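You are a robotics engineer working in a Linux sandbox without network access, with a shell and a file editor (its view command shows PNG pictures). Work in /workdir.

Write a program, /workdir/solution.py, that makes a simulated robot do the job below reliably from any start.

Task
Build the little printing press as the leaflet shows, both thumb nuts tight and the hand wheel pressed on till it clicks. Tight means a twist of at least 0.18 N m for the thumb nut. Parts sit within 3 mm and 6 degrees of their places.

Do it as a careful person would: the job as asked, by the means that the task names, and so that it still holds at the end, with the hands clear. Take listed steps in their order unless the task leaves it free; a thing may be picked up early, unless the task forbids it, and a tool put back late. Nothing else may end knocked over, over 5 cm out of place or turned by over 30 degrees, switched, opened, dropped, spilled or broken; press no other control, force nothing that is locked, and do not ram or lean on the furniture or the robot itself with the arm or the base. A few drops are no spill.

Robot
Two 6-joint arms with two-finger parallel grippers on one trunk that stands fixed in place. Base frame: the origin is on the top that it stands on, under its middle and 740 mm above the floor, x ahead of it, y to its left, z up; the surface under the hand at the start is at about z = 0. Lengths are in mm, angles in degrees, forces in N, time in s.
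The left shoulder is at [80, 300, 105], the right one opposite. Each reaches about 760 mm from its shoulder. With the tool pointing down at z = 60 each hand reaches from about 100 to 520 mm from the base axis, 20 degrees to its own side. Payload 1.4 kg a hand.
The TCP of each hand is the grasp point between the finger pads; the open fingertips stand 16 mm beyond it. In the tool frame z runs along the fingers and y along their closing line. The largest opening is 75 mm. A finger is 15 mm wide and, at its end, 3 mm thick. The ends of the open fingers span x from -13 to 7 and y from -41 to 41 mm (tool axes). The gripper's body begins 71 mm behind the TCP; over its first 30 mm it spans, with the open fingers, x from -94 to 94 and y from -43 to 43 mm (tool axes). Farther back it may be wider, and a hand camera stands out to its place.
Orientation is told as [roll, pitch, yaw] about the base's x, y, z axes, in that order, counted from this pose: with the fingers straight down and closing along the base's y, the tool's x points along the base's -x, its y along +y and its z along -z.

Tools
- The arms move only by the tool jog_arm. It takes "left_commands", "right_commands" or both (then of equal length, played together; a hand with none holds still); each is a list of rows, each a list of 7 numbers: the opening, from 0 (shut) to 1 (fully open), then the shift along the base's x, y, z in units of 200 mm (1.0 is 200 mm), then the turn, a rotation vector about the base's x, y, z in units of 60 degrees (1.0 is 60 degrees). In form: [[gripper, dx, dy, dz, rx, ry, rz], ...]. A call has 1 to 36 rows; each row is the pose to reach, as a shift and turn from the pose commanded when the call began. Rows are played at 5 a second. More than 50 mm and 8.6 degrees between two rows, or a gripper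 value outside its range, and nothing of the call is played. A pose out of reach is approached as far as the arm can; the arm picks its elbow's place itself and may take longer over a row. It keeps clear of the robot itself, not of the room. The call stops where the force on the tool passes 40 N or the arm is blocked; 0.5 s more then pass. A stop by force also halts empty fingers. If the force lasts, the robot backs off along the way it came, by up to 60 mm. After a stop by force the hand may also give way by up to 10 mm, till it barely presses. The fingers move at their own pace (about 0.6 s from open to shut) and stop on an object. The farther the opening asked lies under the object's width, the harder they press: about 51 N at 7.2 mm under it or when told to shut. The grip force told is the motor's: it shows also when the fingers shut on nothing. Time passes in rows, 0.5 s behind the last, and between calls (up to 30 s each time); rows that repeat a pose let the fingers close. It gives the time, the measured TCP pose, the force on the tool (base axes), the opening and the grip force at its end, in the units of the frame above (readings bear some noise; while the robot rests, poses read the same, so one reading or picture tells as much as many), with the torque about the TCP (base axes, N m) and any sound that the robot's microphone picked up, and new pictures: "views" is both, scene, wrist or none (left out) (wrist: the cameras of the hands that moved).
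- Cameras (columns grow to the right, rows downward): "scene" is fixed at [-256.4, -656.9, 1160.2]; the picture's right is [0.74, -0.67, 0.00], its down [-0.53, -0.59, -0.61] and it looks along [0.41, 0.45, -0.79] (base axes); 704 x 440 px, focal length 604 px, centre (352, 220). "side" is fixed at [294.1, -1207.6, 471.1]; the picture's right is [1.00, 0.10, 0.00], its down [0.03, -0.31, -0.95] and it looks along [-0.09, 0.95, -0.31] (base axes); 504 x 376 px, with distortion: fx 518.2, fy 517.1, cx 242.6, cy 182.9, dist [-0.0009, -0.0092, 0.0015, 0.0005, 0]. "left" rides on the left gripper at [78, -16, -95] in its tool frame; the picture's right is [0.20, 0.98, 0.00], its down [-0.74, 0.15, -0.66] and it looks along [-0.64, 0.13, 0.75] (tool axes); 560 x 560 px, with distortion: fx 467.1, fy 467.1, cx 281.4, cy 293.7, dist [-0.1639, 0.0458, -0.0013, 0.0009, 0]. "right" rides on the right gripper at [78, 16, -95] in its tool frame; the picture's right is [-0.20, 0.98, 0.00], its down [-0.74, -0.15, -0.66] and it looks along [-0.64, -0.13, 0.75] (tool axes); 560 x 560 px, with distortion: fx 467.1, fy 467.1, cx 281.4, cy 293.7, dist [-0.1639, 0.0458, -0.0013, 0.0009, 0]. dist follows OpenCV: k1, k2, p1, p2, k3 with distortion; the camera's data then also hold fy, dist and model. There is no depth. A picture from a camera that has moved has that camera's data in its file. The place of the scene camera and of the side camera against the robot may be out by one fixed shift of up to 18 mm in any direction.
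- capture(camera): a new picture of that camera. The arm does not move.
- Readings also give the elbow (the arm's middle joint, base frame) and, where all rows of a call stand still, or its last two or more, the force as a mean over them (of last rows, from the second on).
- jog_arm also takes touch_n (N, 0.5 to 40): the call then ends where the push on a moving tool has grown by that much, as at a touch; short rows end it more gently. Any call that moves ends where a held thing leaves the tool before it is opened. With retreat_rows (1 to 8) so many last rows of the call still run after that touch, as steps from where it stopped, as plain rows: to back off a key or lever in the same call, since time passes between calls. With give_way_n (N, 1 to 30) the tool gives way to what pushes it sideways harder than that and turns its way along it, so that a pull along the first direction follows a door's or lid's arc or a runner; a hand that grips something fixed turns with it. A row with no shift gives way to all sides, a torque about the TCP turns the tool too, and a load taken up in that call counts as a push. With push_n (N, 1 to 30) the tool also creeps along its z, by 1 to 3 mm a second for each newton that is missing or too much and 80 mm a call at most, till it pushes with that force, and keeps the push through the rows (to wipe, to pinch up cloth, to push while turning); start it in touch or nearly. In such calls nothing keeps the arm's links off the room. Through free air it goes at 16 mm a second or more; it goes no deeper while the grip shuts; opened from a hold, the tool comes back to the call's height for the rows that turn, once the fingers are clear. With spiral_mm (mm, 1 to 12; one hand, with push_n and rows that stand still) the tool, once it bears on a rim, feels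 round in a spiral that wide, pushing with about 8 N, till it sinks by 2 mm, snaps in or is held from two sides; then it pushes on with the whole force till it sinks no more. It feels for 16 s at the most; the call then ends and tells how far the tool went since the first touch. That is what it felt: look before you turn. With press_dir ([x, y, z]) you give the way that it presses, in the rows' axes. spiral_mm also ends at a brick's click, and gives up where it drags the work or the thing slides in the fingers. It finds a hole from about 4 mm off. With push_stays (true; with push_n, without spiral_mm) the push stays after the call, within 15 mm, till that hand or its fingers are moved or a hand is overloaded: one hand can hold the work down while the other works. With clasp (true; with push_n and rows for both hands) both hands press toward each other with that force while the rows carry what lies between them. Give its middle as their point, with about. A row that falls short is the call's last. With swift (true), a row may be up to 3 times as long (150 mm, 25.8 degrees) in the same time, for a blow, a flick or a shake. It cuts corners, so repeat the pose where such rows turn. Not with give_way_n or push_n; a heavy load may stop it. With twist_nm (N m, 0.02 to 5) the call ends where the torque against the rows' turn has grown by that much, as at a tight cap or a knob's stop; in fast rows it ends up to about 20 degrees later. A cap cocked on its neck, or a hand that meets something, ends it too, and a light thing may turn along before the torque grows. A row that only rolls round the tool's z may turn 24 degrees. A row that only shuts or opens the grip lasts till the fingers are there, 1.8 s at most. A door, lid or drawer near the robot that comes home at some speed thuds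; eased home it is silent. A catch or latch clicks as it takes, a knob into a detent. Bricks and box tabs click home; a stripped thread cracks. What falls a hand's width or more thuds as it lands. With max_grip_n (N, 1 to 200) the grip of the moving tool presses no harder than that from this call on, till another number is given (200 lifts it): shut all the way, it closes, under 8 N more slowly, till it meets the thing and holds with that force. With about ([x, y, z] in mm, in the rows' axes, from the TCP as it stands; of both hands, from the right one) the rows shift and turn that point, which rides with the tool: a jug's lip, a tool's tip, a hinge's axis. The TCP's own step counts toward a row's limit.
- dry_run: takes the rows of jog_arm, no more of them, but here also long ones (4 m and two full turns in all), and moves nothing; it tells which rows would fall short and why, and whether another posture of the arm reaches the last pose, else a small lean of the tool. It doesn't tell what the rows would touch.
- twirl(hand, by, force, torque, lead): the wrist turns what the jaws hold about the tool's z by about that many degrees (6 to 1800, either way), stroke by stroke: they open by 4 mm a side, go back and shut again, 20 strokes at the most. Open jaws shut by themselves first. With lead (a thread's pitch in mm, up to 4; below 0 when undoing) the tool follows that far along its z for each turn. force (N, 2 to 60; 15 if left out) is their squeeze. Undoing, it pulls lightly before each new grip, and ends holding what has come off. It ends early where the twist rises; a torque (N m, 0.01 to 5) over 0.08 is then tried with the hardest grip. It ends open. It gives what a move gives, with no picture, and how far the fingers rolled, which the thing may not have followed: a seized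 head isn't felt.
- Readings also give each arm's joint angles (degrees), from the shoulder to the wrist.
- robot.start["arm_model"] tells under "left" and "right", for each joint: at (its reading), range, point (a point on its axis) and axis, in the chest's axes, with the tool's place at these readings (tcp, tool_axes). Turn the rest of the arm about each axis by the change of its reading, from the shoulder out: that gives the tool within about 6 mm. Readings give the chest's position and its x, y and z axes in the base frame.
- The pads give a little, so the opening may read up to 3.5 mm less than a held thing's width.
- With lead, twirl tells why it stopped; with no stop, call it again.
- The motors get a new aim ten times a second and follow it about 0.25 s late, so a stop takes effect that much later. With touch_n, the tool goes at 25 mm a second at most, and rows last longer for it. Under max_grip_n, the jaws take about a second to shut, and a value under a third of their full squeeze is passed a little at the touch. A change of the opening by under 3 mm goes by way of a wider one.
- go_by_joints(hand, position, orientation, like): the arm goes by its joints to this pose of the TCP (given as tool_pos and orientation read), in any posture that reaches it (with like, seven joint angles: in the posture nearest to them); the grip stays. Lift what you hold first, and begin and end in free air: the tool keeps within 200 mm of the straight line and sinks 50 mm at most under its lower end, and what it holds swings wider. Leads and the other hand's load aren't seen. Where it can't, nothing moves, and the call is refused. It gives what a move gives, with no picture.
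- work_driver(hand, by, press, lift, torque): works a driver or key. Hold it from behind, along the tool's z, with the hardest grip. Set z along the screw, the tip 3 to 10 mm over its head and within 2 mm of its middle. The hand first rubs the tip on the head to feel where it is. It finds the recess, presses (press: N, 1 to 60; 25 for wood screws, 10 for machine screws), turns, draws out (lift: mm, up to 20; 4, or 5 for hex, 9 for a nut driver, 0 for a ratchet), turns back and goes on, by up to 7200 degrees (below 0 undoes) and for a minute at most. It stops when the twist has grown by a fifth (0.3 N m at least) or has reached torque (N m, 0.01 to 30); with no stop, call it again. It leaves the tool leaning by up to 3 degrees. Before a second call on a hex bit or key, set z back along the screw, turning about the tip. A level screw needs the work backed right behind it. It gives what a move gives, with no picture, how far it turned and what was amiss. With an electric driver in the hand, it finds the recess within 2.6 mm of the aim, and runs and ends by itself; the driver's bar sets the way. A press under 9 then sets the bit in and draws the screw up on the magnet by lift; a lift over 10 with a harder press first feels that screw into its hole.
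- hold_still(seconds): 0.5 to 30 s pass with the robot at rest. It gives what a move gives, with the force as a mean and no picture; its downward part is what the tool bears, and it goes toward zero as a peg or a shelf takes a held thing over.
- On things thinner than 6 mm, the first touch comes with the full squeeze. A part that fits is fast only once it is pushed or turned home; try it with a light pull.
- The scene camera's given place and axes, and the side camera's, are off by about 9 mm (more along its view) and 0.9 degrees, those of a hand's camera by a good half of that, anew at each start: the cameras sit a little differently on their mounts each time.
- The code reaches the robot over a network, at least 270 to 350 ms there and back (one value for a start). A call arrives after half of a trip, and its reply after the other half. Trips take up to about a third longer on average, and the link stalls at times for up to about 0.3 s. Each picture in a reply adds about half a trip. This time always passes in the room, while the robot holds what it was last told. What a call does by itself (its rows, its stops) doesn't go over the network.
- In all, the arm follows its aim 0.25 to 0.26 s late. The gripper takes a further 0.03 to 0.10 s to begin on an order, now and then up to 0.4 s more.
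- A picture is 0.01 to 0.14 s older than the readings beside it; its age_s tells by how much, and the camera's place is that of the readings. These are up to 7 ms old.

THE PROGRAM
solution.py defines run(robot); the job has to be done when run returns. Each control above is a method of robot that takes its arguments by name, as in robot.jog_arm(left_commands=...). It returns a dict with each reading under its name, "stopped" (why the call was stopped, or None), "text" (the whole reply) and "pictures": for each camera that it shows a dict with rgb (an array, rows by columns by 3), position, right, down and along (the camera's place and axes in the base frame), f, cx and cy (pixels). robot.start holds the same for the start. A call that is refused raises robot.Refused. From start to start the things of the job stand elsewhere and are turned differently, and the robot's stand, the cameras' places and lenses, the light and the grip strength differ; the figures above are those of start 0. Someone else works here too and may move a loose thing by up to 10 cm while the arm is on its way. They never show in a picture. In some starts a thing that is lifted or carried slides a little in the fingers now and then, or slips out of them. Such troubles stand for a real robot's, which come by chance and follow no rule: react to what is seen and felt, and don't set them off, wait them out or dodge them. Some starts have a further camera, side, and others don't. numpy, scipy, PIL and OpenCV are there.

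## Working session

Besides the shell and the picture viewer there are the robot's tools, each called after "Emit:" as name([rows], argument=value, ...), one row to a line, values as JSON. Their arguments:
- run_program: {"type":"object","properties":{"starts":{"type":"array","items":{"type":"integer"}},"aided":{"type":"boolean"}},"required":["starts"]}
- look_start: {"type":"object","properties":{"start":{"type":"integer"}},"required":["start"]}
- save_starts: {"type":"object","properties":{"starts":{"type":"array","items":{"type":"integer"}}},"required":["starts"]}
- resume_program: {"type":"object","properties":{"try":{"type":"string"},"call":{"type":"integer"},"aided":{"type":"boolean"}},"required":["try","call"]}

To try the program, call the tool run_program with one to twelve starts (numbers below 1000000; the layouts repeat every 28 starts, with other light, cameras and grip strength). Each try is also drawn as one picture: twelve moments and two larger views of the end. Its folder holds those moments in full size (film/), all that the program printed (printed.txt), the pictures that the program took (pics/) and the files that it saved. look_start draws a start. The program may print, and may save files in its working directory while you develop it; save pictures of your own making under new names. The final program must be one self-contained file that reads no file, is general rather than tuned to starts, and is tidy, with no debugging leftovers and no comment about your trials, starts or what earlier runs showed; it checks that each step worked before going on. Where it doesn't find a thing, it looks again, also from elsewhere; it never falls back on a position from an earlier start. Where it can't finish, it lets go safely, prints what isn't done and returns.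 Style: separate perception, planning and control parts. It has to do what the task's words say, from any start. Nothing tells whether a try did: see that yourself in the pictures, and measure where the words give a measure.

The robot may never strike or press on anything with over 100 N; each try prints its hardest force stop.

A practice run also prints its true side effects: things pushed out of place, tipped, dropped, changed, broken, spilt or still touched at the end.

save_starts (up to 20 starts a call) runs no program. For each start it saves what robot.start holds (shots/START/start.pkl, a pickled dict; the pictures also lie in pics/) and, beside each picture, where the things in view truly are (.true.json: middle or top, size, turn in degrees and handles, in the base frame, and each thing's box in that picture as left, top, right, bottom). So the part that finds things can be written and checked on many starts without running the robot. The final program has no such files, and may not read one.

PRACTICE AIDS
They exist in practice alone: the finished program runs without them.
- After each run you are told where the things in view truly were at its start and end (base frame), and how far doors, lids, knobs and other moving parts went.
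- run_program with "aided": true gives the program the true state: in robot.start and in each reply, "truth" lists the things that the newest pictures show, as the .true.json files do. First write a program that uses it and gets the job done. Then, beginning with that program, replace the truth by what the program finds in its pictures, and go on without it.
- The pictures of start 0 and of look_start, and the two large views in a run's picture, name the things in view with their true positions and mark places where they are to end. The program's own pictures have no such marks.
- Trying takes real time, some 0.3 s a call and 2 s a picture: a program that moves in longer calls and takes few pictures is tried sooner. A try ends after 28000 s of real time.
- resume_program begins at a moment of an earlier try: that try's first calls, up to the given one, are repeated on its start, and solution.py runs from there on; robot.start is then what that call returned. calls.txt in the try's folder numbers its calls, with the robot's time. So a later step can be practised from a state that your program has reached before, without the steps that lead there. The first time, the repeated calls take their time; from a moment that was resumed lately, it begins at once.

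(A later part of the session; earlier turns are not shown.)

```bash
cd /workdir; cat src/p90_builder.py src/p80_eyes.py
```

```text
# =============================================================================
# CONTROL: the steps of the leaflet
# =============================================================================

ATTEMPTS = 8
TOLERANCE = 3.0         # mm


class Builder(Hands):

    def free_seats(self, thing):
        filled = [(t.kind, t.seat) for t in self.scene.built() if t is not thing]
        return [SeatTable(thing.kind, seat, filled) for seat in thing.kind.seats
                if not any(kind is thing.kind and np.array_equal(seat, taken) for kind, taken in filled)]

    def convey(self, thing, tables):
        """Takes a part, changing hands or grasps as needed, until it is held fit for a seat; with none, puts it aside."""
        next_arm, moved = None, [thing]
        for _ in range(12):
            if thing.seat is None and not any(arm.load for arm in self.arms):
                self.locate(thing, next_arm)
            transfer = Transfer(self.arms, self.scene, thing, tables, self.failures)
            chain = transfer.plan()
            note("plan", chain and [describe(h) for h in chain])
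            if chain is None:
                hindering = [thing] if transfer.holder else [t for t in self.scene.neighbours(thing) if t not in moved]
                if not (tables and hindering):
                    break
                moved += hindering[:1]
                self.convey(hindering[0], [])
            elif not transfer.holder:
                with self.trying(chain[0]):
                    self.take(thing, chain[0], transfer.approach(chain[0])[0])
            elif chain[0].table:
                return chain[0]
            else:
                with self.trying(chain[0]):
                    self.leave(chain[0])
                if len(chain) == 1:
                    return None
                next_arm = chain[1].arm
        raise Setback(f"the hands find no way to move the {thing.kind.name}")

    def empty_hands(self, but=None):
        self.note_losses()
        for arm in self.arms:
            if arm.load and arm.load.thing is not but:
                self.convey(arm.load.thing, [])

    def clear_around_press(self):
        """Puts aside the parts that the growing press would shut in."""
        for thing in self.scene.neighbours(self.scene.frame):
            later = copy(self.scene)
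            later.fixtures = self.scene.fixtures + finished_press(self.scene)
            if thing.kind is not BED and not Transfer(self.arms, later, thing, []).taking():
                with suppress(Setback):
                    self.convey(thing, [])

    def sits(self, thing):
        """Looks whether a part is in its seat. One that is not to be seen there is sought elsewhere."""
        kind, fit = thing.kind, self.examine(thing, seated_pose)
        if fit is None:
            return True     # no camera can show it, so what was felt in fitting it has to do
        if fit.score < WELL_SEEN:
            self.scene.place(thing, self.seek(kind, thing.middle))
            thing.seat = None
            return False
        self.scene.place(thing, fit.pose)
        offset, angle = self.scene.misfit(thing)
        note("sits", offset, angle)
        return bool((np.r_[np.abs(offset[:2]), offset[2], angle] < kind.leeway).all())

    def lies_true(self, thing, distance):
        offset, angle = self.scene.misfit(thing)
        return np.linalg.norm(offset[:2]) < distance and angle < 1.8 * distance

    def nudge(self, thing, move):
        """Grips a part where it is, makes a move with that arm and lets go; False if no hand can grip it."""
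        transfer = Transfer(self.arms, self.scene, thing, [], self.failures)
        handling = transfer.taking()
        note("nudge", handling and describe(handling))
        if handling is None:
            return False
        opening = transfer.approach(handling)[0]
        with suppress(Setback), self.trying(handling):
            self.grip(thing, handling, opening)
            try:
                move(handling.arm)
            finally:
                self.let_go(handling.arm, opening)
        return True

    def centre(self, thing):
        """Slides a part that lies loose in the press until it is seen well within the tolerance."""
        for _ in range(4):
            if self.lies_true(thing, TOLERANCE / 2) or not self.nudge(thing, self.slide_home):
                return
            self.look_over(thing, fitter=seated_pose)

    def stands_proud(self, thing):
        """Whether a part that slides down the frame has got into its guides but not to their end."""
        if thing.seat is None or not thing.kind.guided or thing.kind in (NUT, WHEEL):
            return False
        offset, angle = self.scene.misfit(thing)
        return angle < 20 and thing.kind.leeway[2] < offset[2] < thing.kind.close_fit - thing.kind.sink

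    def review(self):
        """Sees to the parts that lie loose in the press, as later steps may have moved them."""
        for thing in sorted((t for t in self.scene.built() if t.kind.slides), key=lambda t: t.seat[2, 3]):
            self.look_over(thing, fitter=seated_pose)
            note("review", thing.kind.name, *self.scene.misfit(thing))
            self.centre(thing)

    def put_in(self, thing):
        handling = self.convey(thing, self.free_seats(thing))
        with self.trying(handling):
            Fitting(self, handling).carry_out()
            if not (self.sits(thing) or self.stands_proud(thing) and self.nudge(thing, self.push_home) and self.sits(thing)):
                raise Setback(f"the {thing.kind.name} is not in its place")

    def attempt(self, thing):
        if thing.seat is None or not self.sits(thing):
            self.put_in(thing)
        if thing.kind.slides:
            self.centre(thing)
        if thing.kind is NUT:
            self.tighten(thing)
            if not self.sits(thing) or self.scene.misfit(thing)[0][2] > TOLERANCE - 0.5:
                raise Setback("the thumb nut is not down on the bridge")
        if thing.kind is WHEEL and not any(arm.clicked for arm in self.arms):
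            raise Setback("the hand wheel has not clicked")

    def build_in(self, thing):
        """One part's step of the leaflet, tried anew after each setback."""
        for count in range(ATTEMPTS):
            try:
                self.empty_hands(but=thing)
                if count:
                    self.locate(self.scene.frame, fitter=standing_pose)
                return self.attempt(thing)
            except Setback as setback:
                print(f"Setback with the {thing.kind.name}: {setback}.")
        raise Setback(f"the {thing.kind.name} could not be built in")

    def build(self):
        """Goes through the leaflet's steps in their order, and ends with the hands empty and clear."""
        undone = STOCK[1:]
        try:
            self.take_stock()
            for kind in dict.fromkeys(undone):
                if kind is BED:
                    self.clear_around_press()
                if kind is BRIDGE:
                    self.review()
                for thing in [t for t in self.scene.things if t.kind is kind]:
                    self.build_in(thing)
                    undone.remove(kind)
            self.review()
            undone = [t.kind for t in self.scene.built() if t.kind.slides and not self.lies_true(t, TOLERANCE)]
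            if undone:
                raise Setback("not all parts lie in their places")
            print("The press is built.")
        except Setback as setback:
            print(f"Stopped, as {setback}. Not done: {', '.join(kind.name for kind in undone)}.")
        with suppress(Setback):
            self.empty_hands()
        for arm in self.arms:
            with suppress(Setback):
                self.park(arm)


def run(robot):
    Builder(robot).build()
# =============================================================================
# CONTROL: going about and looking
# =============================================================================

TALLEST_PART = 150.0
WORK_AREA = np.array([[20.0, -440.0], [590.0, 690.0]])
LOW_SPACE = (block((-200, 900), 1200, (0, TALLEST_PART)), np.eye(4))
UNSEEN = [(block((500, 900), 1200, (0, 900)), np.eye(4)), (block(900, (560, 900), (0, 900)), np.eye(4))]


class Workplace:
    """The two arms in their scene: planned moves, pictures, and what these tell of the parts."""

    def __init__(self, robot):
        self.robot, self.scene, self.area = robot, Scene(), WORK_AREA
        self.arms = left, right = [Arm(robot, hand) for hand in SIDES]
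        left.other, right.other = right, left

    def go(self, arm, goal, alone=True):
        """Moves an arm to a posture along a clear path, once the other arm is out of the way."""
        if alone:
            self.park(arm.other)
        path = plan_path(Room(arm, self.scene), arm.rest, goal, arm.opening, arm.carried)
        if path is None:
            raise Setback(f"the {arm.hand} arm has no clear way")
        arm.travel(path, 0.6 if arm.load else 1.0)

    def park(self, arm):
        if not arm.parked:
            self.go(arm, arm.parking, alone=False)

    def open_hand(self, arm):
        if arm.grip < 1 and not arm.load and Room(arm, self.scene).clearance(arm.q, MAX_OPENING) > 5:
            arm.set_opening(MAX_OPENING)

    def look(self, arm):
        picture = arm.look()
        self.scene.cast_on([picture])
        return picture

    def cover(self, arm, points, pictures, take, need=2.0, detail=36):
        """Adds pictures until each point is shown well enough, as far as the arm can show it."""
        need = need - sum((shown(p, points) for p in pictures), np.zeros(len(points)))
        survey = Survey(Room(arm, self.scene, other_q=arm.other.parking), points)
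        while (q := survey.next(np.maximum(need, 0), len(points) / detail)) is not None:
            with suppress(Setback):
                self.go(arm, q)
                self.open_hand(arm)
                pictures.append(take(arm))
                need -= shown(pictures[-1], points)

    def calibrate(self):
        """Calibrates both arms and returns pictures of all that they reach, taken from above any part."""
        self.scene.fixtures, self.scene.bounds = [(MAST, np.eye(4))], [LOW_SPACE] + UNSEEN
        for arm in self.arms:
            arm.line(shift(z=TALLEST_PART - 8 - arm.aim[2, 3]) @ arm.aim, speed=0.5)
            arm.travel([arm.rest, raised(arm.hand, arm.rest, TALLEST_PART + 55), arm.parking])
        points, pictures = ground_points(*self.area, 20).reshape(-1, 3), {arm: [] for arm in self.arms}
        for arm, taken in pictures.items():
            for need in (2, 4, 6):
                if len(arm.calibration.sightings) < 6:
                    self.cover(arm, points[SIDES[arm.hand] * (points[:, 1] - 100) > -80], taken, Arm.capture, need)
                    arm.calibration.learn_afresh([p.sighting for p in taken if p.sighting is not None])
            if len(arm.calibration.sightings) < 3:
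                raise Setback(f"the {arm.hand} camera does not show the grid of the work board")
        tie_together(*[arm.calibration for arm in self.arms], self.robot.start)
        for arm, taken in pictures.items():
            for picture in taken:
                arm.place(picture)
        return pictures

    def map_out(self, taken):
        """Finds the board, the leaflet and the walls in each arm's pictures; returns all the pictures."""
        scene, base, pictures = self.scene, self.arms[0].calibration.base, sum(taken.values(), [])
        scene.board, foot = find_board_and_leaflet(pictures)
        scene.fixtures, scene.feet = [(MAST, base), (LEAFLET, pose(foot))], [(ARM_FOOT, arm.foot) for arm in self.arms]
        scene.cast_on(pictures)
        for arm in self.arms:
            arm.lens.grey[:] = board_grey(taken[arm], scene.board)
        wall = find_side_wall(pictures, base, scene.board)
        scene.bounds = [LOW_SPACE, (block((-10, 400), 1200, (0, 900)), shift(scene.board[1, 0])),
                        (block(900, (-15, 400), (0, 900)), base @ shift(y=wall))]
        self.area = np.array([[WORK_AREA[0, 0], scene.board[0, 1] - 130], [WORK_AREA[1, 0], wall - 20]])
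        return pictures

    def take_stock(self):
        """Finds all that the work needs, then frees the space down to the table for the arms."""
        scene, pictures = self.scene, self.map_out(self.calibrate())
        find_parts(STOCK, scene, pictures, self.area)
        if scene.missing():
            self.search(scene.missing(), self.area, pictures, need=3, detail=150)
        if FRAME in scene.missing():
            raise Setback("the frame is not to be seen")
        scene.cast_on(pictures)
        scene.rests = [(t.kind, t.pose) for t in scene.loose() if t.kind.chocks or not t.kind.small]
        scene.wood = find_strips(pictures, scene.board)
        right = min([scene.board[0, 1] - 95] + [t.middle[1] - 120 for t in scene.things])
        scene.bounds = scene.bounds[1:] + [(block((130, 900), (-600, 0), (0, 130)), shift(y=right))]
        scene.things += [Thing(kind, scene.frame.pose, lying=False) for kind in scene.missing()]
        self.orient_frame(pictures)

    def search(self, kinds, area, pictures, need=2.0, detail=36):
        """Looks over an area, adding to the pictures, and returns those of the parts that lie in it."""
        area = np.clip(area, *self.area)
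        points = ground_points(*area, 20).reshape(-1, 3)
        points = points[[Obstacles(self.scene.fixtures).from_points(p[None], 1) > 0 for p in points]]
        for arm in self.arms_near(points.mean(0)):
            self.cover(arm, points, pictures, self.look, need, detail)
        return find_parts(kinds, self.scene, pictures, area) if pictures else []

    def seek(self, kind, near):
        """The pose of a part that has gone astray, looked for ever farther from a point."""
        pictures = []
        for radius, need, detail in ((130, 2, 12), (130, 4, 36), (300, 2.5, 36), (1500, 3, 150)):
            for thing in self.search([kind], near[:2] + [[-radius], [radius]], pictures, need, detail):
                there = kind is FRAME or self.look_over(thing)
                self.scene.things.remove(thing)
                if there:
                    return thing.pose
        raise Setback(f"the {kind.name} is not to be found")

    def arms_near(self, point):
        return sorted(self.arms, key=lambda a: (a.holding, np.linalg.norm(point - arm_base(a.hand)) + 130 * a.parked))

    def view(self, point, distance, earlier=(), direction=Z, see=None, arm=None):
        """A picture of a point, from another side than the earlier pictures, or None."""
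        shun = [p.pose[:3, 3] - point for p in earlier]
        for arm in [arm, arm.other] if arm else self.arms_near(point):
            room = Room(arm, self.scene, other_q=arm.other.parking)
            views = plan_views(room, point, distance * np.array([1, 0.85, 0.7, 1.25, 1.6]), direction, shun, see=see)
            for q, _ in itertools.islice(views, 4):
                with suppress(Setback):
                    self.go(arm, q)
                    self.open_hand(arm)
                    return self.look(arm)
        return None

    def examine(self, thing, fitter, arm=None):
        """Fits a thing to two close pictures, or to more while it stays in doubt; None if there is no view of it."""
        kind, pictures, fit = thing.kind, [], None
        top = thing.middle + (apply(thing.pose, kind.shape.corners)[:, 2].max() + 3 - thing.middle[2]) * Z
        for enough in (None, 0.55, WELL_SEEN, 0.0):
            views = (self.view(thing.middle, 120 + 1.3 * kind.radius, pictures, see=see, arm=arm) for see in (top[None], None))
            pictures += itertools.islice(filter(None, views), 1)
            self.scene.cast_on(pictures, [thing])
            if enough is not None and sum(len(outline(kind.shape, thing.pose, p).points) for p in pictures) > 40:
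                fit = fitter(thing, self.scene, pictures)
                note("examine", kind.name, len(pictures), fit.score, fit.support, difference(thing.pose, fit.pose) / RADIANS)
                if not (0.25 < fit.score < enough or fit.in_doubt):
                    break
        return fit

    def look_over(self, thing, arm=None, fitter=settle_pose):
        """Brings the pose of a thing up to date; False if it is seen not to be there."""
        fit = self.examine(thing, fitter, arm)
        if fit and fit.score > WELL_SEEN:
            self.scene.place(thing, fit.pose)
        return fit is None or fit.score > WELL_SEEN

    def locate(self, thing, arm=None, fitter=settle_pose):
        """Finds out where a thing lies now."""
        if thing.lying and self.look_over(thing, arm, fitter):
            return
        astray = [thing] + self.scene.built() * (thing.kind is FRAME)
        for part in astray:
            part.lying = False
        self.scene.place(thing, self.seek(thing.kind, thing.middle))
        for part in astray:
            part.lying = True

    def orient_frame(self, pictures):
        """Tells the frame's front from its back by the name plate."""
        frame, views = self.scene.frame, []
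        self.locate(frame)
        for side in [turn(Z, 180 * k) for k in range(6)]:
            evidence = name_plate_evidence(frame.pose, pictures + views)
            note("name plate", evidence)
            if abs(evidence) > 1.5:
                break
            plate, outward = apply(frame.pose @ side, NAME_PLATE), -(frame.pose @ side)[:3, 1]
            views += filter(None, [self.view(plate.mean(0), 190, views, outward + Z, plate + 2 * outward)])
        if evidence < 0:
            frame.pose = frame.pose @ turn(Z, 180)
```

```bash
cd /workdir; cat src/p70_arm.py src/p16_parts.py
```

```text
# =============================================================================
# CONTROL: one arm
# =============================================================================

ROW_UNITS = np.r_[[200.0] * 3, [np.pi / 3] * 3]
ROWS_PER_CALL = 36
MOST_BIAS = np.radians(3.5)


class Setback(Exception):
    """A step went wrong in a way that a new attempt may mend."""


@dataclass
class Load:
    """A held thing, the grasp that it was taken with, its pose in the tool frame, and that pose since it last slid."""
    thing: Thing
    grasp: Grasp
    pose: np.ndarray
    anchor: np.ndarray


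def timed(hand, path, speed):
    """One posture per row along a path, with a soft start and end; speed 1 is near the rows' limit."""
    steps = resample(hand, path, 8.0)[0]
    tools = [forward(hand, q) for q in steps]
    effort = np.cumsum([0] + [max(d / 40, a / 6.8, 1e-6) for d, a in map(gap, tools, tools[1:])]) / speed
    count = int(effort[-1]) + 1
    pace = np.convolve(np.ones(count), [0.5, 1, 1, 0.5, 0.15])
    return np.array([np.interp(np.cumsum(pace) / pace.sum() * effort[-1], effort, joint) for joint in steps.T]).T


class Arm:
    """Moves one arm in world coordinates and takes its pictures.

    The joints are soft, so the arm tells apart where it is (q), where it is meant to be (rest)
    and what the motors were told (sent), which is rest with a bias against friction and load.
    """

    def __init__(self, robot, hand):
        self.robot, self.hand, self.other, self.load = robot, hand, None, None
        self.calibration = Calibration(hand, camera_mount(robot.start, hand))
        self.q = self.rest = self.sent = backward(hand, read_pose(robot.start, hand))
        self.bias, self.play, self.grip = np.zeros(6), np.zeros(6), 1.0
        self.parking = np.radians([20 * SIDES[hand], -35, 105, 70, 0, 0])
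        self.lens, self.heard = Picture(robot.start["pictures"][hand]), []
        self.lens.block(finger_pieces(read_pose(robot.start, hand), MAX_OPENING), 8)
        self.read(robot.start)

    @property
    def tool(self):
        return self.calibration.tool(self.q, self.play)

    @property
    def aim(self):
        return self.calibration.tool(self.rest)

    @property
    def foot(self):
        return self.calibration.base @ pose(arm_base(self.hand))

    @property
    def parked(self):
        return np.abs(self.q - self.parking).max() < 0.1

    @property
    def holding(self):
        return self.load is not None and self.opening > 2

    @property
    def clicked(self):
        return any("snap" in sound or "click" in sound for sound in self.heard)

    @property
    def carried(self):
        return self.load and (self.load.thing.kind.shape, self.load.pose)

    def read(self, reply):
        q = backward(self.hand, read_pose(reply, self.hand))
        self.q, self.play = q, np.clip(self.play + (q - self.q) / JOINT_PLAY, -1, 1)
        self.opening, self.force = reply[self.hand + "_opening"], np.array(reply[self.hand + "_contact_force"])

    def jog(self, rows, **options):
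        reply = self.robot.jog_arm(**{self.hand + "_commands": rows}, **options)
        self.read(reply)
        self.other.read(reply)
        self.heard += [reply["heard"]] if "heard" in reply else []
        return reply

    def follow(self, postures, grips=None, **options):
        """Plays one row for each posture; False if a twist that was asked for ended it."""
        postures, grips = list(postures), list(grips or [self.grip] * len(postures))
        while postures:
            origin, rows = forward(self.hand, self.sent), []
            while postures and len(rows) < ROWS_PER_CALL and (not rows or np.linalg.norm(rows[-1][4:]) < 2.6):
                self.rest, self.grip = postures.pop(0), grips.pop(0)
                self.sent = within_limits(self.rest + self.bias, 0.2)
                rows.append([self.grip, *(difference(origin, forward(self.hand, self.sent)) / ROW_UNITS).tolist()])
            try:
                reply = self.jog(rows, **options)
            except self.robot.Refused as refusal:
                self.sent = backward(self.hand, origin)
                self.rest = self.sent - self.bias
                raise Setback(f"the {self.hand} arm's move was refused: {refusal}")
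            trouble = reply["stopped"] or next((key for key in reply if "out of reach" in key), None)
            if trouble:
                self.rest = self.sent = self.q      # after a stop the robot commands about the pose that it measures
                if "twist_nm" in options and "torque" in trouble:
                    return False
                self.bias = np.zeros(6)
                raise Setback(f"the {self.hand} arm stopped: {trouble}")
        return True

    def travel(self, path, speed=1.0):
        """Follows a path through free air. An empty hand that ends far off shows what the motors were truly told."""
        if not self.load:
            self.rest, self.bias = self.sent, np.zeros(6)
        self.follow(timed(self.hand, [self.rest, *path[1:]], speed))
        distance, angle = gap(self.tool, self.aim)
        if not self.load and (distance > 5.5 or angle > 1.0):
            self.rest = self.sent = self.sent + 0.6 * (self.q - self.sent)

    def postures_along(self, tools):
        """Postures on straight lines from the present aim through these tool poses."""
        path, before = [self.rest], self.aim
        for tool in tools:
            distance, angle = gap(before, tool)
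            count = int((distance + 2 * angle) / 10) + 1
            path += [self.calibration.joints(between(before, tool, k / count)) for k in range(1, count + 1)]
            before = tool
        if np.isnan(path).any():
            raise Setback(f"the {self.hand} arm is too short for a move")
        return [self.rest] + [within_limits(q, 0.3) for q in path[1:]]

    def line(self, *tools, speed=0.25, **options):
        return self.follow(timed(self.hand, self.postures_along(tools), speed), **options)

    def draw(self, way):
        """Moves straight on from where the tool is, as far as the arm reaches; the tool leans if it has to."""
        postures = [within_reach(self, pose(way * share) @ self.tool) for share in (0.25, 0.5, 0.75, 1)]
        self.line(self.tool, *[self.calibration.tool(q) for q in postures if not np.isnan(q).any()])

    def compliance(self, point, direction):
        """How far a point of the tool gives way to each newton along a direction."""
        give = self.push(point, direction)
        return 1000 * float(give @ (STIFFNESS * give))

    def miss(self, point):
        return apply(self.aim, point) - apply(self.tool, point)

    def change_bias(self, bias, rows):
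        change, self.bias = bias - self.bias, bias
        self.follow([self.rest - change * share for share in np.linspace(1, 0, rows + 1)[1:]])

    def settle(self, tolerance=0.8, point=(0, 0, 10), run_up=None):
        """Corrects the pose until the readings show a point of the tool within the tolerance, unless it is held up.

        With a run-up, each correction comes in from that side, so that friction holds the joints as it will further on.
        """
        old_bias, first = self.bias, self.miss(point)
        gain, last = 0.85, first
        for _ in range(4):
            miss = self.miss(point)
            distance = np.linalg.norm(miss)
            if distance < tolerance and gap(self.tool, self.aim)[1] < max(0.6, tolerance):
                return
            gain, last = 0.6 if distance < 2.5 or miss @ last < 0 else gain, miss
            bias = np.clip(self.bias + gain * (self.rest - self.q), -MOST_BIAS, MOST_BIAS)
            if run_up is None:
                self.change_bias(bias, 1 + min(int(distance / 2), 3))
            else:
                self.bias = bias
                self.line(pose(run_up) @ self.aim, self.aim)
        if self.miss(point) @ first > np.linalg.norm(first) * max(3.5, 0.7 * np.linalg.norm(first)):
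            self.change_bias(old_bias, 4)

    def push(self, point, force):
        """The change of the joints' aims that makes a point of the tool press with a force."""
        return thrust(self.calibration.links(self.rest), apply(self.aim, point), force)

    def press(self, tool, point, force, speed=0.1):
        """Moves straight to a pose and presses on from there with a force at a point of the tool."""
        straight = self.postures_along([tool])
        self.follow(timed(self.hand, straight + [straight[-1] + self.push(point, force)], speed))

    def set_opening(self, opening):
        self.grip = float(np.clip(opening / MAX_OPENING, 0, 1))
        for _ in range(2):
            if not self.jog([[self.grip, 0, 0, 0, 0, 0, 0]] * 3)["stopped"]:
                return
            self.rest, self.sent, self.bias = self.q, self.q, np.zeros(6)

    def capture(self):
        """A picture placed by the readings alone, with the hand's own fingers and load blocked out."""
        picture = Picture(self.robot.capture(camera=self.hand)["pictures"][self.hand])
        picture.pose = self.tool @ self.calibration.mount
        picture.held = finger_pieces(np.eye(4), self.opening) + ([self.carried] if self.load else [])
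        picture.block([(shape, self.tool @ t) for shape, t in picture.held], 8)
        picture.q, picture.play, picture.other_q = self.q, self.play, self.other.q
        picture.sighting = self.calibration.sight(picture, self.q, self.play)
        self.place(picture)
        return picture

    def look(self):
        """A picture placed by the readings and the grid."""
        picture = self.capture()
        if picture.sighting is not None:
            self.calibration.learn(picture.sighting)
        self.place(picture)
        return picture

    def place(self, picture):
        picture.pose = self.calibration.best_pose(picture.q, picture.play, picture.sighting)
        picture.tool = picture.pose @ inverse(self.calibration.mount)
        own = arm_pieces(self, picture.q)
        body = own[:2] + own[-1:] + arm_pieces(self.other, picture.other_q) + [(MAST, self.calibration.base)]
        picture.robot = ([(shape, picture.tool @ t, 1.0) for shape, t in picture.held]
                         + [(shape, t, 0.0) for shape, t in body if picture.meets(shape, t)])
        picture.occluders, picture.grey = picture.robot, self.lens.grey
# =============================================================================
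# The parts of the press, and the robot's own body
# =============================================================================
# The frame's x runs along the rollers, toward the hand wheel; its name plate faces -y.

POST_X, STUD_Y, POST_TOP, STUD_TOP = 46.0, 21.0, 118.0, 134.0
BOTH = (-1, 1)
SAME = (np.eye(4),)
HALF_TURN = (np.eye(4), turn(Z, 180))


@dataclass
class Grip:
    """A place for the pads: its middle, the closing line, and how far the fingertips pass it.

    A skew grip holds a part by two of its edges: good enough to move it, not to build it in.
    """
    point: tuple
    across: np.ndarray
    width: float
    leads: tuple
    cost: float = 0.0
    cost_at_seat: float = 0.0
    skew: bool = False


@dataclass(eq=False)
class Kind:
    """A kind of part. Its seats are poses in the frame, reached along the direction opposite to way_out."""
    name: str
    shape: Shape
    colour: str
    grips: list
    seats: list = ()
    entry: float = 0.0              # distance from the seat at which it first has to be in line
    close_fit: float = None         # distance from the seat at which the close fit begins
    sink: float = 3.0               # how far it sinks into the close fit before it surely is in
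    drop: float = 4.0               # distance from the seat at which it may be let go
    guided: bool = True             # whether the frame leads it all the way to its seat
    leeway: tuple = (2, 2, 2, 4)    # how far from its seat it may be found along x, y and z, and at what angle
    slides: bool = False            # whether it lies loose in its seat, so that it can be slid into place
    lies_on: "Kind" = None          # the flat part that bears it there
    chocks: float = 0.0             # the height of what keeps it from rolling where it is first found
    alike: tuple = HALF_TURN        # turns that leave it as it is
    round_about: np.ndarray = None
    ups: tuple = (Z,)               # its axes that can point up when it rests, the usual one first
    way_out: np.ndarray = field(default_factory=Z.copy)
    marks: float = 0.0              # how far to either side of its middle it stands out most
    lookalikes: tuple = ()          # moves that leave it nearly as it is

    @property
    def middle(self):
        return self.shape.middle

    @property
    def nose(self):
        """The point that goes first into the frame."""
        return self.middle - self.way_out * (self.middle - self.shape.low)

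    @property
    def radius(self):
        return self.shape.radius

    @property
    def small(self):
        return self.radius < 40

    @property
    def skim(self):
        """How near the fingertips may come to the ground; for a thin part they touch it."""
        return 0.8 if (self.shape.high - self.shape.low).min() > 5 else -0.6

    @cached_property
    def symmetries(self):
        rolls = SAME if self.round_about is None else [turn(self.round_about, a) for a in range(0, 360, 15)]
        return np.array([roll @ t for roll in rolls for t in self.alike])

    def standing(self, up):
        """Its pose when it rests at the origin with this axis up."""
        t = pose(rotation=swing(up, Z))
        middle, lowest = apply(t, self.middle), apply(t, self.shape.corners)[:, 2].min()
        return shift(-middle[0], -middle[1], -lowest) @ t

    def nearest(self, t, reference):
        """Pose t, turned in a way that leaves the part as it is, as near as can be to the reference."""
        options = [t @ s for s in self.alike]
        if self.round_about is not None:
            axes = [o[:3, :3] @ self.round_about for o in options]
            options = [pose(o[:3, 3], swing(reference[:3, :3] @ self.round_about, axis) @ reference[:3, :3])
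                       for o, axis in zip(options, axes)]
        return min(options, key=lambda o: gap(o, reference)[1])


def frame_shape():
    solids = [box(69.7, 64.8, (0, 11.8), 2.0, "teal"), box(31, (-65.3, -64), (1, 11), 0, "yellow")]
    for a in BOTH:
        x = (a * POST_X - 5.9, a * POST_X + 5.9)
        solids += [box(x, 31.8, (11, 23.8), 0.3, "teal"), box(31.7, (a * 47.4, a * 56.6), (49.6, 57), 1.0)]
        for b in BOTH:
            solids += [box(x, (b * 8.5, b * 31.8), (12, POST_TOP), 1.6, "teal"),
                       cylinder(2, 2.85, (117, 133.7 if a != b else 123.7), (a * POST_X, b * STUD_Y), 0.7),
                       cylinder(2, 3.9, (11, 50), (a * 25, b * 52))]
    return Shape(solids, step=3.0)


def bearing_solids(height, paint):
    """An H section with a notch for the shaft in its top."""
    floor, solids = height - 11, []
    for x, y in (((-9.4, -6.5), 13.9), ((6.5, 9.4), 13.9), ((-6.5, 6.5), 7.9)):
        solids.append(box(x, y, (0, floor), 0.2, paint))
        ear = np.array([(5.4, floor), (y, floor), (y, height), (7.45, height), (5.4, height - 5)])
        solids += [prism(0, ear * (s, 1), x, 0.2, paint) for s in BOTH]
    return solids


def brass_shape():
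    lips = [prism(2, np.array([(6.5, 7.9), (-6.5, 7.9), (6.5, 13)]) * s, (22.7, 22.9), 0, "yellow") for s in BOTH]
    return Shape(bearing_solids(22.9, "yellow") + lips, step=1.0)


def white_shape():
    return Shape([s.moved(shift(z=39.9) @ turn(X, 180)) for s in bearing_solids(39.9, "white")], step=1.2)


def roller_shape(shaft_end, paint):
    return Shape([cylinder(0, 16, (-35.6, 35.6), bevel=2.0, paint=paint),
                  cylinder(0, 5, (-57.6, shaft_end), bevel=0.8)], step=2.0)


def bed_shape():
    handles = [box(21.8, (s * 83.2, s * 94.9), (5.7, 21.7), 1.5, "black") for s in BOTH]
    return Shape([box(38.9, 94.9, (0, 5.7), 0.8)] + handles, step=2.5)


def bridge_shape():
    bars = [box((s * 36.6, s * 55.4), 31.9, (0, 7.8), 0.3, "teal") for s in BOTH]
    holes = [edge for a in BOTH for b in BOTH for level, facing in ((0, -1), (7.8, 1))
             for edge in rim(2, 3.75, level, facing, (a * POST_X, b * STUD_Y))]
    return Shape(bars + [box(36.6, 12.9, (0, 7.8), 0.3, "teal")], holes, step=2.0)


def nut_shape():
    return Shape([cylinder(2, 12.5, (5.6, 15.7), bevel=0.9, paint="yellow"), cylinder(2, 7.2, (0, 6), paint="yellow")],
                 rim(2, 3.35, 15.7, 1) + rim(2, 3.35, 0, -1), step=1.0)


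def wheel_shape():
    return Shape([cylinder(0, 27.4, (8.2, 24.2), bevel=1.4, paint="red"),
                  cylinder(0, 10.8, (0, 9), bevel=0.3, paint="red")], rim(0, 5.3, 0, -1))


def skew_grips(height):
    """Grips over two opposite upright edges of a bearing."""
    lines = [apply(turn(Z, angle), X) for angle in (30, 60, -30, -60)]
    return [Grip((0, 0, height), line, round(np.abs(line) @ (18.8, 27.8, 0)), (7,), 4, skew=True) for line in lines]


FRAME = Kind("frame", frame_shape(), "teal", [], alike=SAME)
BRASS = Kind("brass bearing", brass_shape(), "yellow",
             [Grip((0, 0, 13), X, 19, (7, 9)), Grip((0, 0, 12), Y, 28, (7,), 1.5), Grip((0, 0, 12), Z, 23, (7,), 3),
              *skew_grips(13)],
             [shift(s * POST_X, 0, 24) for s in BOTH], entry=94, close_fit=94, drop=30, leeway=(2, 2, 2, 8),
             ups=(Z, X, Y, -Z), lookalikes=(shift(z=22.9) @ turn(X, 180),))
STEEL = Kind("steel roller", roller_shape(57.6, "steel"), "steel",
             [Grip((x, 0, 0), Y, 32, (7, 9), abs(x) / 12) for x in (0, 4, -4, 8, -8)],
             [shift(z=41)], entry=82, drop=18, guided=False, leeway=(4, 3, 3, 6), chocks=5, round_about=X, marks=38)
BED = Kind("bed", bed_shape(), "black", [Grip((0, 89, 15), Y, 12, (7,)), Grip((0, 89, 15), Y, 12, (5, 3.5), 3)],
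           [shift(z=57)], entry=61, close_fit=61, sink=4.2, guided=False, leeway=(2.5, 12, 2, 8), slides=True, marks=89)
PAD = Kind("felt pad", Shape([box(27.9, 64.9, (0, 3.7), 0.5, "red")], step=2.5), "red",
           [Grip((0, y, 2), X, 56, (4, 1.5), y / 30) for y in (0, 15, 25, 35, 45)]
           + [Grip((0, y, 2), X, 56, (1, 0, -1), 7) for y in (48, 56)],
           [shift(z=63)], entry=55, drop=6, guided=False, leeway=(8, 12, 2, 10), slides=True, lies_on=BED,
           alike=HALF_TURN + tuple(shift(z=3.7) @ turn(a, 180) for a in (X, Y)))
BLACK = Kind("black roller", roller_shape(77.6, "black"), "black",
             [Grip((x, 0, 0), Y, 32, (7, 9), abs(x) / 10) for x in (0, 8, -8, 16, -16)],
             [shift(z=83)], entry=40, guided=False, leeway=(2.5, 4.5, 2, 5), chocks=5, alike=SAME, round_about=X,
             lookalikes=(turn(Z, 180), shift(20) @ turn(Z, 180), shift(20), shift(-20)))
WHITE = Kind("white bearing", white_shape(), "white",
             [Grip((0, 0, 31), X, 19, (4, 7)), Grip((0, 0, 22), X, 19, (6,), 1), Grip((0, 0, 16), X, 19, (6, 10), 2),
              Grip((0, 0, 30), Y, 28, (6, 9), 1.5), *skew_grips(30)],
             [shift(s * POST_X, 0, 77.5) for s in BOTH], entry=40.5, close_fit=40.5, drop=22, leeway=(2, 2, 2, 8),
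             ups=(Z, X, Y, -Z), lookalikes=(shift(z=39.9) @ turn(X, 180),))
BRIDGE = Kind("bridge", bridge_shape(), "teal",
              [Grip((0, 0, 4), Y, 26, (7, 2.5, 0.5)), Grip((POST_X, 0, 4), Y, 64, (7, 2.5), 3, 14)],
              [shift(z=POST_TOP)], entry=16, close_fit=16,
              alike=HALF_TURN + tuple(shift(z=7.8) @ turn(a, 180) for a in (X, Y)))
NUT = Kind("thumb nut", nut_shape(), "yellow", [Grip((0, 0, 11), Y, 25, (5,))],
           [shift(s * POST_X, -s * STUD_Y, 126) for s in BOTH], entry=8, close_fit=8, sink=1.1,
           leeway=(2.5, 2.5, 9, 10), alike=SAME, round_about=Z, ups=(Z, -Z, X))
WHEEL = Kind("hand wheel", wheel_shape(), "red", [Grip((16, 0, 0), Y, 54, (8, 5)), Grip((16, 0, 20), X, 16, (7,), 2.5)],
             [shift(62.5, 0, 83)], entry=17, close_fit=13, sink=6, leeway=(3.5, 2.5, 2.5, 6), chocks=8, alike=SAME,
             round_about=X, ups=(Z, -X), way_out=X, lookalikes=(shift(32.4) @ turn(Z, 180),))
STOCK = [FRAME, BRASS, BRASS, STEEL, BED, PAD, BLACK, WHITE, WHITE, BRIDGE, NUT, NUT, WHEEL]
SEARCH_ORDER = [(FRAME,), (BRIDGE,), (PAD,), (WHEEL,), (BRASS, NUT), (BED,), (BLACK,), (STEEL,), (WHITE,)]


def finger_solids(side):
    """One finger in the tool frame, as four pieces from its tip to its root."""
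    levels = [(15.9, (-7.6, 5.1), (0.3, 3.3)), (-12.5, (-28.8, 6.4), (0.3, 7.3)), (-37.4, (-54, 6.0), (2.0, 18.5)),
              (-50, (-81, 5.8), (3.0, 24.2)), (-55, (-105, 6.0), (2.0, 26)), (-70, (-105, 6.5), (0.3, 27))]
    rings = [[(x, side * y, z) for x in xs for y in ys] for z, xs, ys in levels]
    return [Solid(sum(rings[a:b], []), 0.4) for a, b in ((0, 2), (1, 3), (2, 4), (3, 6))]


FINGERS = {side: Shape(finger_solids(side)) for side in BOTH}
FINGERTIPS = {side: Shape(FINGERS[side].solids[:1], step=50, grain=3.5) for side in BOTH}
FINGER_ROOTS = {side: Shape(FINGERS[side].solids[1:], step=50, grain=6.0) for side in BOTH}
PALM = Shape([box((-96, 8), 43, (-100, -71))], step=50, grain=7.0)
HAND_MOTOR = Shape([cylinder(2, 32, (-200, -95), (-44, 0))], step=50, grain=11.0)
CAMERA_BRACKET = Shape([box((64, 106), 36, (-126, -82)), box((-20, 80), 30, (-136, -108))], step=50, grain=11.0)
CAMERA_DEPTH, CAMERA_RADIUS = 11.0, 17.0
HAND_TIPS = [(x, side * y, z) for x, y, z in ((0, 40, 16), (-45, 50, -30), (-100, 60, -60), (100, 30, -90)) for side in BOTH]
ARM_LINKS = {1: Shape([box(34, 40, (-30, 295))], step=50),
             2: Shape([box((-90, 30), 40, (-30, 50)), box((-90, -30), 32, (0, 280))], step=50),
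             3: Shape([box((-80, 35), 36, (-35, 110))], step=50)}
ARM_BALLS = {2: [(-60, 0, z) for z in range(40, 250, 35)], 3: [(0, 0, 0), (0, 0, 74), (-45, 0, 74)]}
UPPER_ARM_BALLS = [(-6, 0, z) for z in range(70, 270, 24)]
ARM_BALL_RADIUS = 40.0
ARM_FOOT = Shape([cylinder(2, 44, (-105, 30)), box(38, 102, (-105, -99))], step=50)
# The robot itself keeps a hand out of these spaces around its own arm.
FOOT_GUARD = Shape([cylinder(2, 50, (-105, 10)), box(52, 116, (-105, -86))], step=50)
UPPER_ARM_GUARD = Shape([Solid([(*p, z) for z, r in ((-46, 14), (-28, 40), (0, 49), (50, 49), (85, 35))
                                for p in circle(r, sides=16)]), cylinder(2, 35, (0, 295))], step=50)
MAST = Shape([cylinder(2, 53, (0, 55)), cylinder(2, 45, (0, 115)),
              cylinder(2, 25, (0, 600)).moved(shift(z=100) @ turn(Y, -20))], step=50)
TABLE = block(600, 600, (-20, 0))


def finger_pieces(tool, opening):
    return [(FINGERS[side], tool @ shift(y=side * opening / 2)) for side in BOTH]


def hand_pieces(tool, opening):
    fingers = [(part[side], tool @ shift(y=side * opening / 2)) for part in (FINGERTIPS, FINGER_ROOTS) for side in BOTH]
    return [(CAMERA_BRACKET, tool), (PALM, tool), (HAND_MOTOR, tool)] + fingers


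def load_pieces(tool, load):
    """The placed shape of a load, which is a shape and its pose in the tool frame, or None."""
    return [(load[0], tool @ load[1])] if load else []
```

```bash
cd /workdir; cat src/p50_scene.py; cat tmp/full.py; cat tmp/dev.py; cat tmp/diag.py; cat tmp/v1.py; cat tmp/edit.py
```

```text
# =============================================================================
# PERCEPTION: the scene
# =============================================================================

@dataclass(eq=False)
class Thing:
    """One part, where it was last seen, whether it is thought to lie there, and the seat that it was put in."""
    kind: Kind
    pose: np.ndarray
    lying: bool = True
    seat: np.ndarray = None

    @property
    def middle(self):
        return apply(self.pose, self.kind.middle)


class Scene:
    """The parts, the fixtures around them, the arms' feet, and the bounds of the space that the arms may use."""

    def __init__(self):
        self.things, self.fixtures, self.bounds, self.feet = [], [], [], []
        self.rests, self.wood = [], np.zeros((0, 2))     # where parts lay on strips, and where bare strips show
        self.board = np.array([[-np.inf] * 2, [np.inf] * 2])

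    @property
    def frame(self):
        return next(t for t in self.things if t.kind is FRAME)

    def built(self):
        return [t for t in self.things if t.seat is not None]

    def loose(self):
        return [t for t in self.things if t.seat is None and t.kind is not FRAME]

    def neighbours(self, thing):
        """The loose things near a thing, the nearest first."""
        others = [t for t in self.loose() if t.lying and t is not thing]
        gaps = [Obstacles([(thing.kind.shape, thing.pose)]).from_pieces([(t.kind.shape, t.pose)], 120) for t in others]
        return [others[k] for k in np.argsort(gaps) if gaps[k] < 100]

    def missing(self):
        return list((Counter(STOCK) - Counter(t.kind for t in self.things)).elements())

    def place(self, thing, t):
        """Notes a thing's new pose. The frame keeps its front and takes along what is built into it."""
        if thing.kind is FRAME:
            carry = min((t @ s for s in HALF_TURN), key=lambda option: gap(option, thing.pose)[1]) @ inverse(thing.pose)
            for part in [thing] + self.built():
                part.pose = carry @ part.pose
        else:
            thing.pose = thing.kind.nearest(t, thing.pose)

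    def home(self, thing):
        """Where in the frame a built-in thing belongs; it follows a part that bears it half way."""
        return pose(sum((self.misfit(t)[0] * (0.5, 0.5, 0) for t in self.beneath(thing)), np.zeros(3))) @ thing.seat

    def misfit(self, thing):
        """How far a built-in thing lies from there along the frame's axes, and by what angle."""
        home = self.home(thing)
        local = thing.kind.nearest(inverse(self.frame.pose) @ thing.pose, home)
        return apply(local, thing.kind.middle) - apply(home, thing.kind.middle), gap(local, home)[1]

    def inside_board(self, points):
        """How far points lie within the board's edge (below 0 outside)."""
        xy = np.asarray(points)[..., :2]
        return np.minimum(xy - self.board[0], self.board[1] - xy).min(-1)

    def ground(self, points):
        return np.where(self.inside_board(points) > 0, BOARD_TOP, 0.0)

    def beneath(self, thing):
        return [t for t in self.built() if thing.seat is not None and t.kind is thing.kind.lies_on]

    def floor_at(self, thing):
        """The level of the ground at a thing, or of its chocks, or a little over the part that it lies on."""
        if self.beneath(thing):
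            return apply(self.frame.pose, thing.seat[:3, 3])[2] + 0.8
        resting = any(kind is thing.kind and gap(t, thing.pose)[0] < 10 for kind, t in self.rests)
        return self.ground(thing.middle) + resting * thing.kind.chocks

    def on_wood(self, points):
        return cKDTree(self.wood).query(points[..., :2])[0] < 4

    def cast_on(self, pictures, without=()):
        """Notes in each picture what may hide other things in it."""
        for picture in pictures:
            pieces = [(shape, t, 0.0) for shape, t in self.obstacles(without) if picture.meets(shape, t)]
            picture.occluders = picture.robot + pieces

    def obstacles(self, without=()):
        return self.fixtures + [(t.kind.shape, t.pose) for t in self.things if t.lying and t not in without]
"""Instrumented full run."""
from dev import *
import dev,resource,noway
def frame_table(tr):
    T=truth_things(tr); f=[t for t in T if t.kind is FRAME]
    if not f: return 'no frame in truth'
    out=[]
    for t,raw in zip(T,[t for t in tr if t['name'] in NAMES]):
        if t.kind is FRAME: continue
        l=inverse(f[0].pose)@t.pose
        if t.kind is BLACK: l=l@shift(10)@shift(-10)
        mid=apply(inverse(f[0].pose),raw['centre'])
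        s=min(t.kind.seats,key=lambda s:np.linalg.norm(mid-apply(s,t.kind.middle))); d=mid-apply(s,t.kind.middle)
        yaw=0 if t.kind is NUT else wrap(heading(l),180)
        out.append('%s%s/%.0f/%s'%(t.kind.name[:5],d.round(1).tolist(),yaw,raw.get('tilt')) if np.linalg.norm(d)<40 else t.kind.name[:5]+':loose')
    return ' '.join(out).replace(', ',',')
def instrument():
    noway.hook(say)
    ts=Builder.take_stock
    def take_stock(b):
        if b.scene.things: return
        ts(b); R=dev.R; b.done=[]
        if R.truth:
            b.W=truth_to_world(b.arms[0].calibration,R.start); tr=pickle.load(open('/workdir/tmp/T.pkl','rb'))[int(os.getcwd().split('start')[-1])%28]
            say('STOCK',' '.join('%s%s'%(t.kind.name[:5],err(b,t,tr) if t.lying else 'MISSING') for t in b.scene.things))
        checkpoint(b,'stock')
    Builder.take_stock=take_stock
    bi=Builder.build_in
    def build_in(b,th):
        if th in b.done: return
        name=th.kind.name.split()[0]+str(sum(t.kind is th.kind for t in b.done)); say('BEGIN',name)
        bi(b,th); b.done.append(th)
        say('DONE',name,dev.R.truth and seat_err(b,th),'rss',resource.getrusage(0).ru_maxrss//1024); checkpoint(b,name)
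    Builder.build_in=build_in
    lk=Workplace.look
    def look(b,arm):
        if len(keep)>8: flush()
        p=lk(b,arm); p_last[0]=p.num; return p
    Workplace.look=look
    lib.note=lambda *a: say(' p%d'%p_last[0],*[round(x,2) if isinstance(x,float) else x.round(1) if isinstance(x,np.ndarray) else x for x in a])
p_last=[0]
def full(robot,resume=None):
    R=begin(robot); instrument()
    try:
        b=restore(*resume) if resume else Builder(R)
        b.build()
    except Exception: say('CRASH',traceback.format_exc())
    try:
        R.capture(camera='scene'); say('END',R.truth and frame_table(R.truth))
    except Exception: say('CRASH',traceback.format_exc())
    finish()
"""Development harness: recording proxy, checkpoints, truth seeding."""
import sys,pickle,time,copyreg,os,traceback; sys.path.insert(0,'/workdir/tmp')
import lib
from tru import *
KINDS={k.name:k for k in STOCK}
def get_kind(n): return KINDS[n]
copyreg.pickle(Kind,lambda k:(get_kind,(k.name,)))
SHAPES={k.name:k.shape for k in STOCK}; SHAPES.update(mast=MAST,palm=PALM,back=CAMERA_BRACKET,motor=HAND_MOTOR,foot=ARM_FOOT)
for d,n in ((FINGERS,'f'),(FINGERTIPS,'t'),(FINGER_ROOTS,'r'),(ARM_LINKS,'l')):
    for k,v in d.items(): SHAPES[n+str(k)]=v
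SID={id(v):k for k,v in SHAPES.items()}
class Pk(pickle.Pickler):
    def persistent_id(s,o):
        if isinstance(o,Rec): return 'robot'
        if isinstance(o,Shape): return SID.get(id(o))
class Un(pickle.Unpickler):
    robot=None
    def persistent_load(s,k): return s.robot if k=='robot' else SHAPES[k]
def _ss(s,d):
    s.__dict__.update(d); s.middle=(s.low+s.high)/2; s.radius=float(np.linalg.norm(s.corners-s.middle,axis=1).max())
Shape.__setstate__=_ss
def dump(o,fn):
    with open(fn,'wb') as f: Pk(f).dump(o)
def _bs(s,d):
    s.__dict__.update(d); s.__dict__.setdefault("failures",[])
Builder.__setstate__=_bs
def undump(fn,robot=None):
    with open(fn,'rb') as f: u=Un(f); u.robot=robot; return u.load()
class Rec:
    def __init__(s,r): s.r=r; s.start=r.start; s.Refused=r.Refused; s.n=0; s.log=[]; s.truth=r.start.get('truth'); s.last=None
    def __getattr__(s,name):
        f=getattr(s.r,name)
        def call(**k):
            s.n+=1
            if time.time()-T0>LIMIT[0] and not (name=='capture' and k.get('camera')=='scene'): raise TimeoutError('dev limit')
            rep=f(**k); s.last=rep
            if 'truth' in rep: s.truth=rep['truth']
            s.log.append((s.n,name,k,{a:b for a,b in rep.items() if a!='pictures'}))
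            return rep
        return call
T0=time.time(); LIMIT=[9000]
def say(*a):
    with open('dev.txt','a') as f: print('[%d %.0f/%.0fs]'%(R.n if R else 0,time.process_time(),time.time()-T0),*a,file=f)
R=None; PICS=[]
def hook_pictures():
    place=Arm.place
    def place2(s,p):
        place(s,p)
        if not hasattr(p,'num'): p.num=len(PICS); p.hand=s.hand; p.call=R.n; p.truth=R.truth; PICS.append(None); keep.append(p)
    Arm.place=place2
keep=[]
def flush():
    os.makedirs('P',exist_ok=True)
    while keep:
        p=keep.pop(0); d=dict(p.__dict__); d['rgb']=cv2.imencode('.png',p.rgb)[1]; d['blocked']=cv2.imencode('.png',p.blocked.astype(np.uint8))[1]
        dump(d,'P/%03d.pkl'%p.num)
def folder(run,start=None):
    import glob
    return glob.glob('/workdir/runs/%03d_start%s'%(run,'*' if start is None else start))[0]
def getpic(run,n,start=None):
    d=undump(folder(run,start)+'/P/%03d.pkl'%n); p=Picture.__new__(Picture); p.__dict__.update(d)
    p.rgb=cv2.imdecode(d['rgb'],1); p.blocked=cv2.imdecode(d['blocked'],0)>0; return p
def begin(robot):
    global R
    R=Rec(robot); hook_pictures(); return R
def finish():
    flush(); pickle.dump(R.log,open('log.pkl','wb'))
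def checkpoint(b,name):
    flush(); dump((b,R.n,len(PICS)),'ck_%s.pkl'%name); say('CK',name,'call',R.n)
def restore(run,name):
    b,R.n,n=undump(folder(run,int(os.getcwd().split('start')[-1]))+'/ck_%s.pkl'%name,R); PICS.extend([None]*n); return b
def truth_to_world(cal,st):
    B=board_pose(st['truth'])@shift(15.3,0,0)
    t=read_pose(st,cal.hand); d=cal.tool(backward(cal.hand,t))[:3,3]-apply(inverse(B),t[:3,3])
    return shift(*np.round(d[:2]/50)*50)@inverse(B)
def err(b,thing,tr=None):
    """error of a thing against the newest truth (in the thing's true axes)"""
    ts=[t for t in truth_things(tr or R.truth,b.W) if t.kind is thing.kind]
    if not ts: return None
    t=min(ts,key=lambda t:np.linalg.norm(t.middle-thing.middle))
    return np.r_[thing.middle-t.middle,gap(thing.kind.nearest(thing.pose,t.pose),t.pose)[1]].round(1)
def seeded(b):
    b.W=truth_to_world(b.arms[0].calibration,R.start); n=int(os.getcwd().split('start')[-1])%28
    tr=pickle.load(open('/workdir/tmp/T.pkl','rb'))[n]; seed(b.scene,tr,b.W)
lib.note=lambda *a: say(' ',*[round(x,2) if isinstance(x,float) else x for x in a])
lib.describe=rel
lib.print=lambda *a: say('PRINT',*a)
def _sb(s,*a): say('  !!',*a)
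Setback.__init__=_sb
def seat_err(b,th):
    f=[t for t in truth_things(R.truth) if t.kind is FRAME]; ts=[t for t in truth_things(R.truth) if t.kind is th.kind]
    if not f or not ts: return None
    return min(((apply(inverse(f[0].pose),t.middle)-apply(th.seat,th.kind.middle)).round(1) for t in ts),key=np.linalg.norm)
def relocate(b,th):
    for _ in range(3):
        if b.locate(th): return True
        ts=[t for t in truth_things(R.truth,b.W) if t.kind is th.kind]
        say('reseed'); 
        if ts: th.pose=min(ts,key=lambda t:np.linalg.norm(t.middle-th.middle)).pose
    return False
from dev import *
from builtins import print
from collections import Counter
import noway
lib.note=lambda *a:None
def ck(run,start,name): return undump(folder(run,start)+'/ck_%s.pkl'%name)[0]
def why(tr,row):
    h=tr.handling(row); room=tr.rooms[h.arm]; arm=h.arm
    opening,c=tr.approach(h)
    if c<1.5: return 'approach %.0f'%c
    return ' '.join(noway.parts_of(room,within_reach(arm,t),opening,None) for t in (shifted(h.tool,2.5*Z),h.tool@shift(z=-BACK_OFF)))
def takes(b,th,n=8):
    tr=Transfer(b.arms,b.scene,th,[]); res=[(tr.handling(r).arm.hand[0],why(tr,r),rel(tr.handling(r))) for r in range(len(tr.rows['hold']))]
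    import re
    print(th.kind.name,th.middle,'rows',len(res),Counter((r[0],re.sub(r'[-\d]','',r[1])) for r in res))
    val=lambda r:-99 if 'app' in r[1] else min(int(x[1:]) for x in r[1].split())
    for r in sorted(res,key=lambda r:-val(r))[:n]: print('   ',r[1],r[2])
from diag import *
from vz import *
run,st,name=int(sys.argv[1]),int(sys.argv[2]),sys.argv[3]
b=ck(run,st,name); ims=[]
for n in map(int,sys.argv[4:]):
    p=getpic(run,n,st); p.occluders=[]
    items=[(FRAME.shape,b.scene.frame.pose)]+[(s,p.tool@t) for s,t in p.held[2:]]
    ims.append(label(view(p,None,size=560,items=items,half=280,px=(280,280)),n))
sheet(ims,min(3,len(ims)))
def sub(fn,a,b,c=1):
    fn='/workdir/'+fn; s=open(fn).read(); assert a in s,(fn,a); open(fn,'w').write(s.replace(a,b,c))
```

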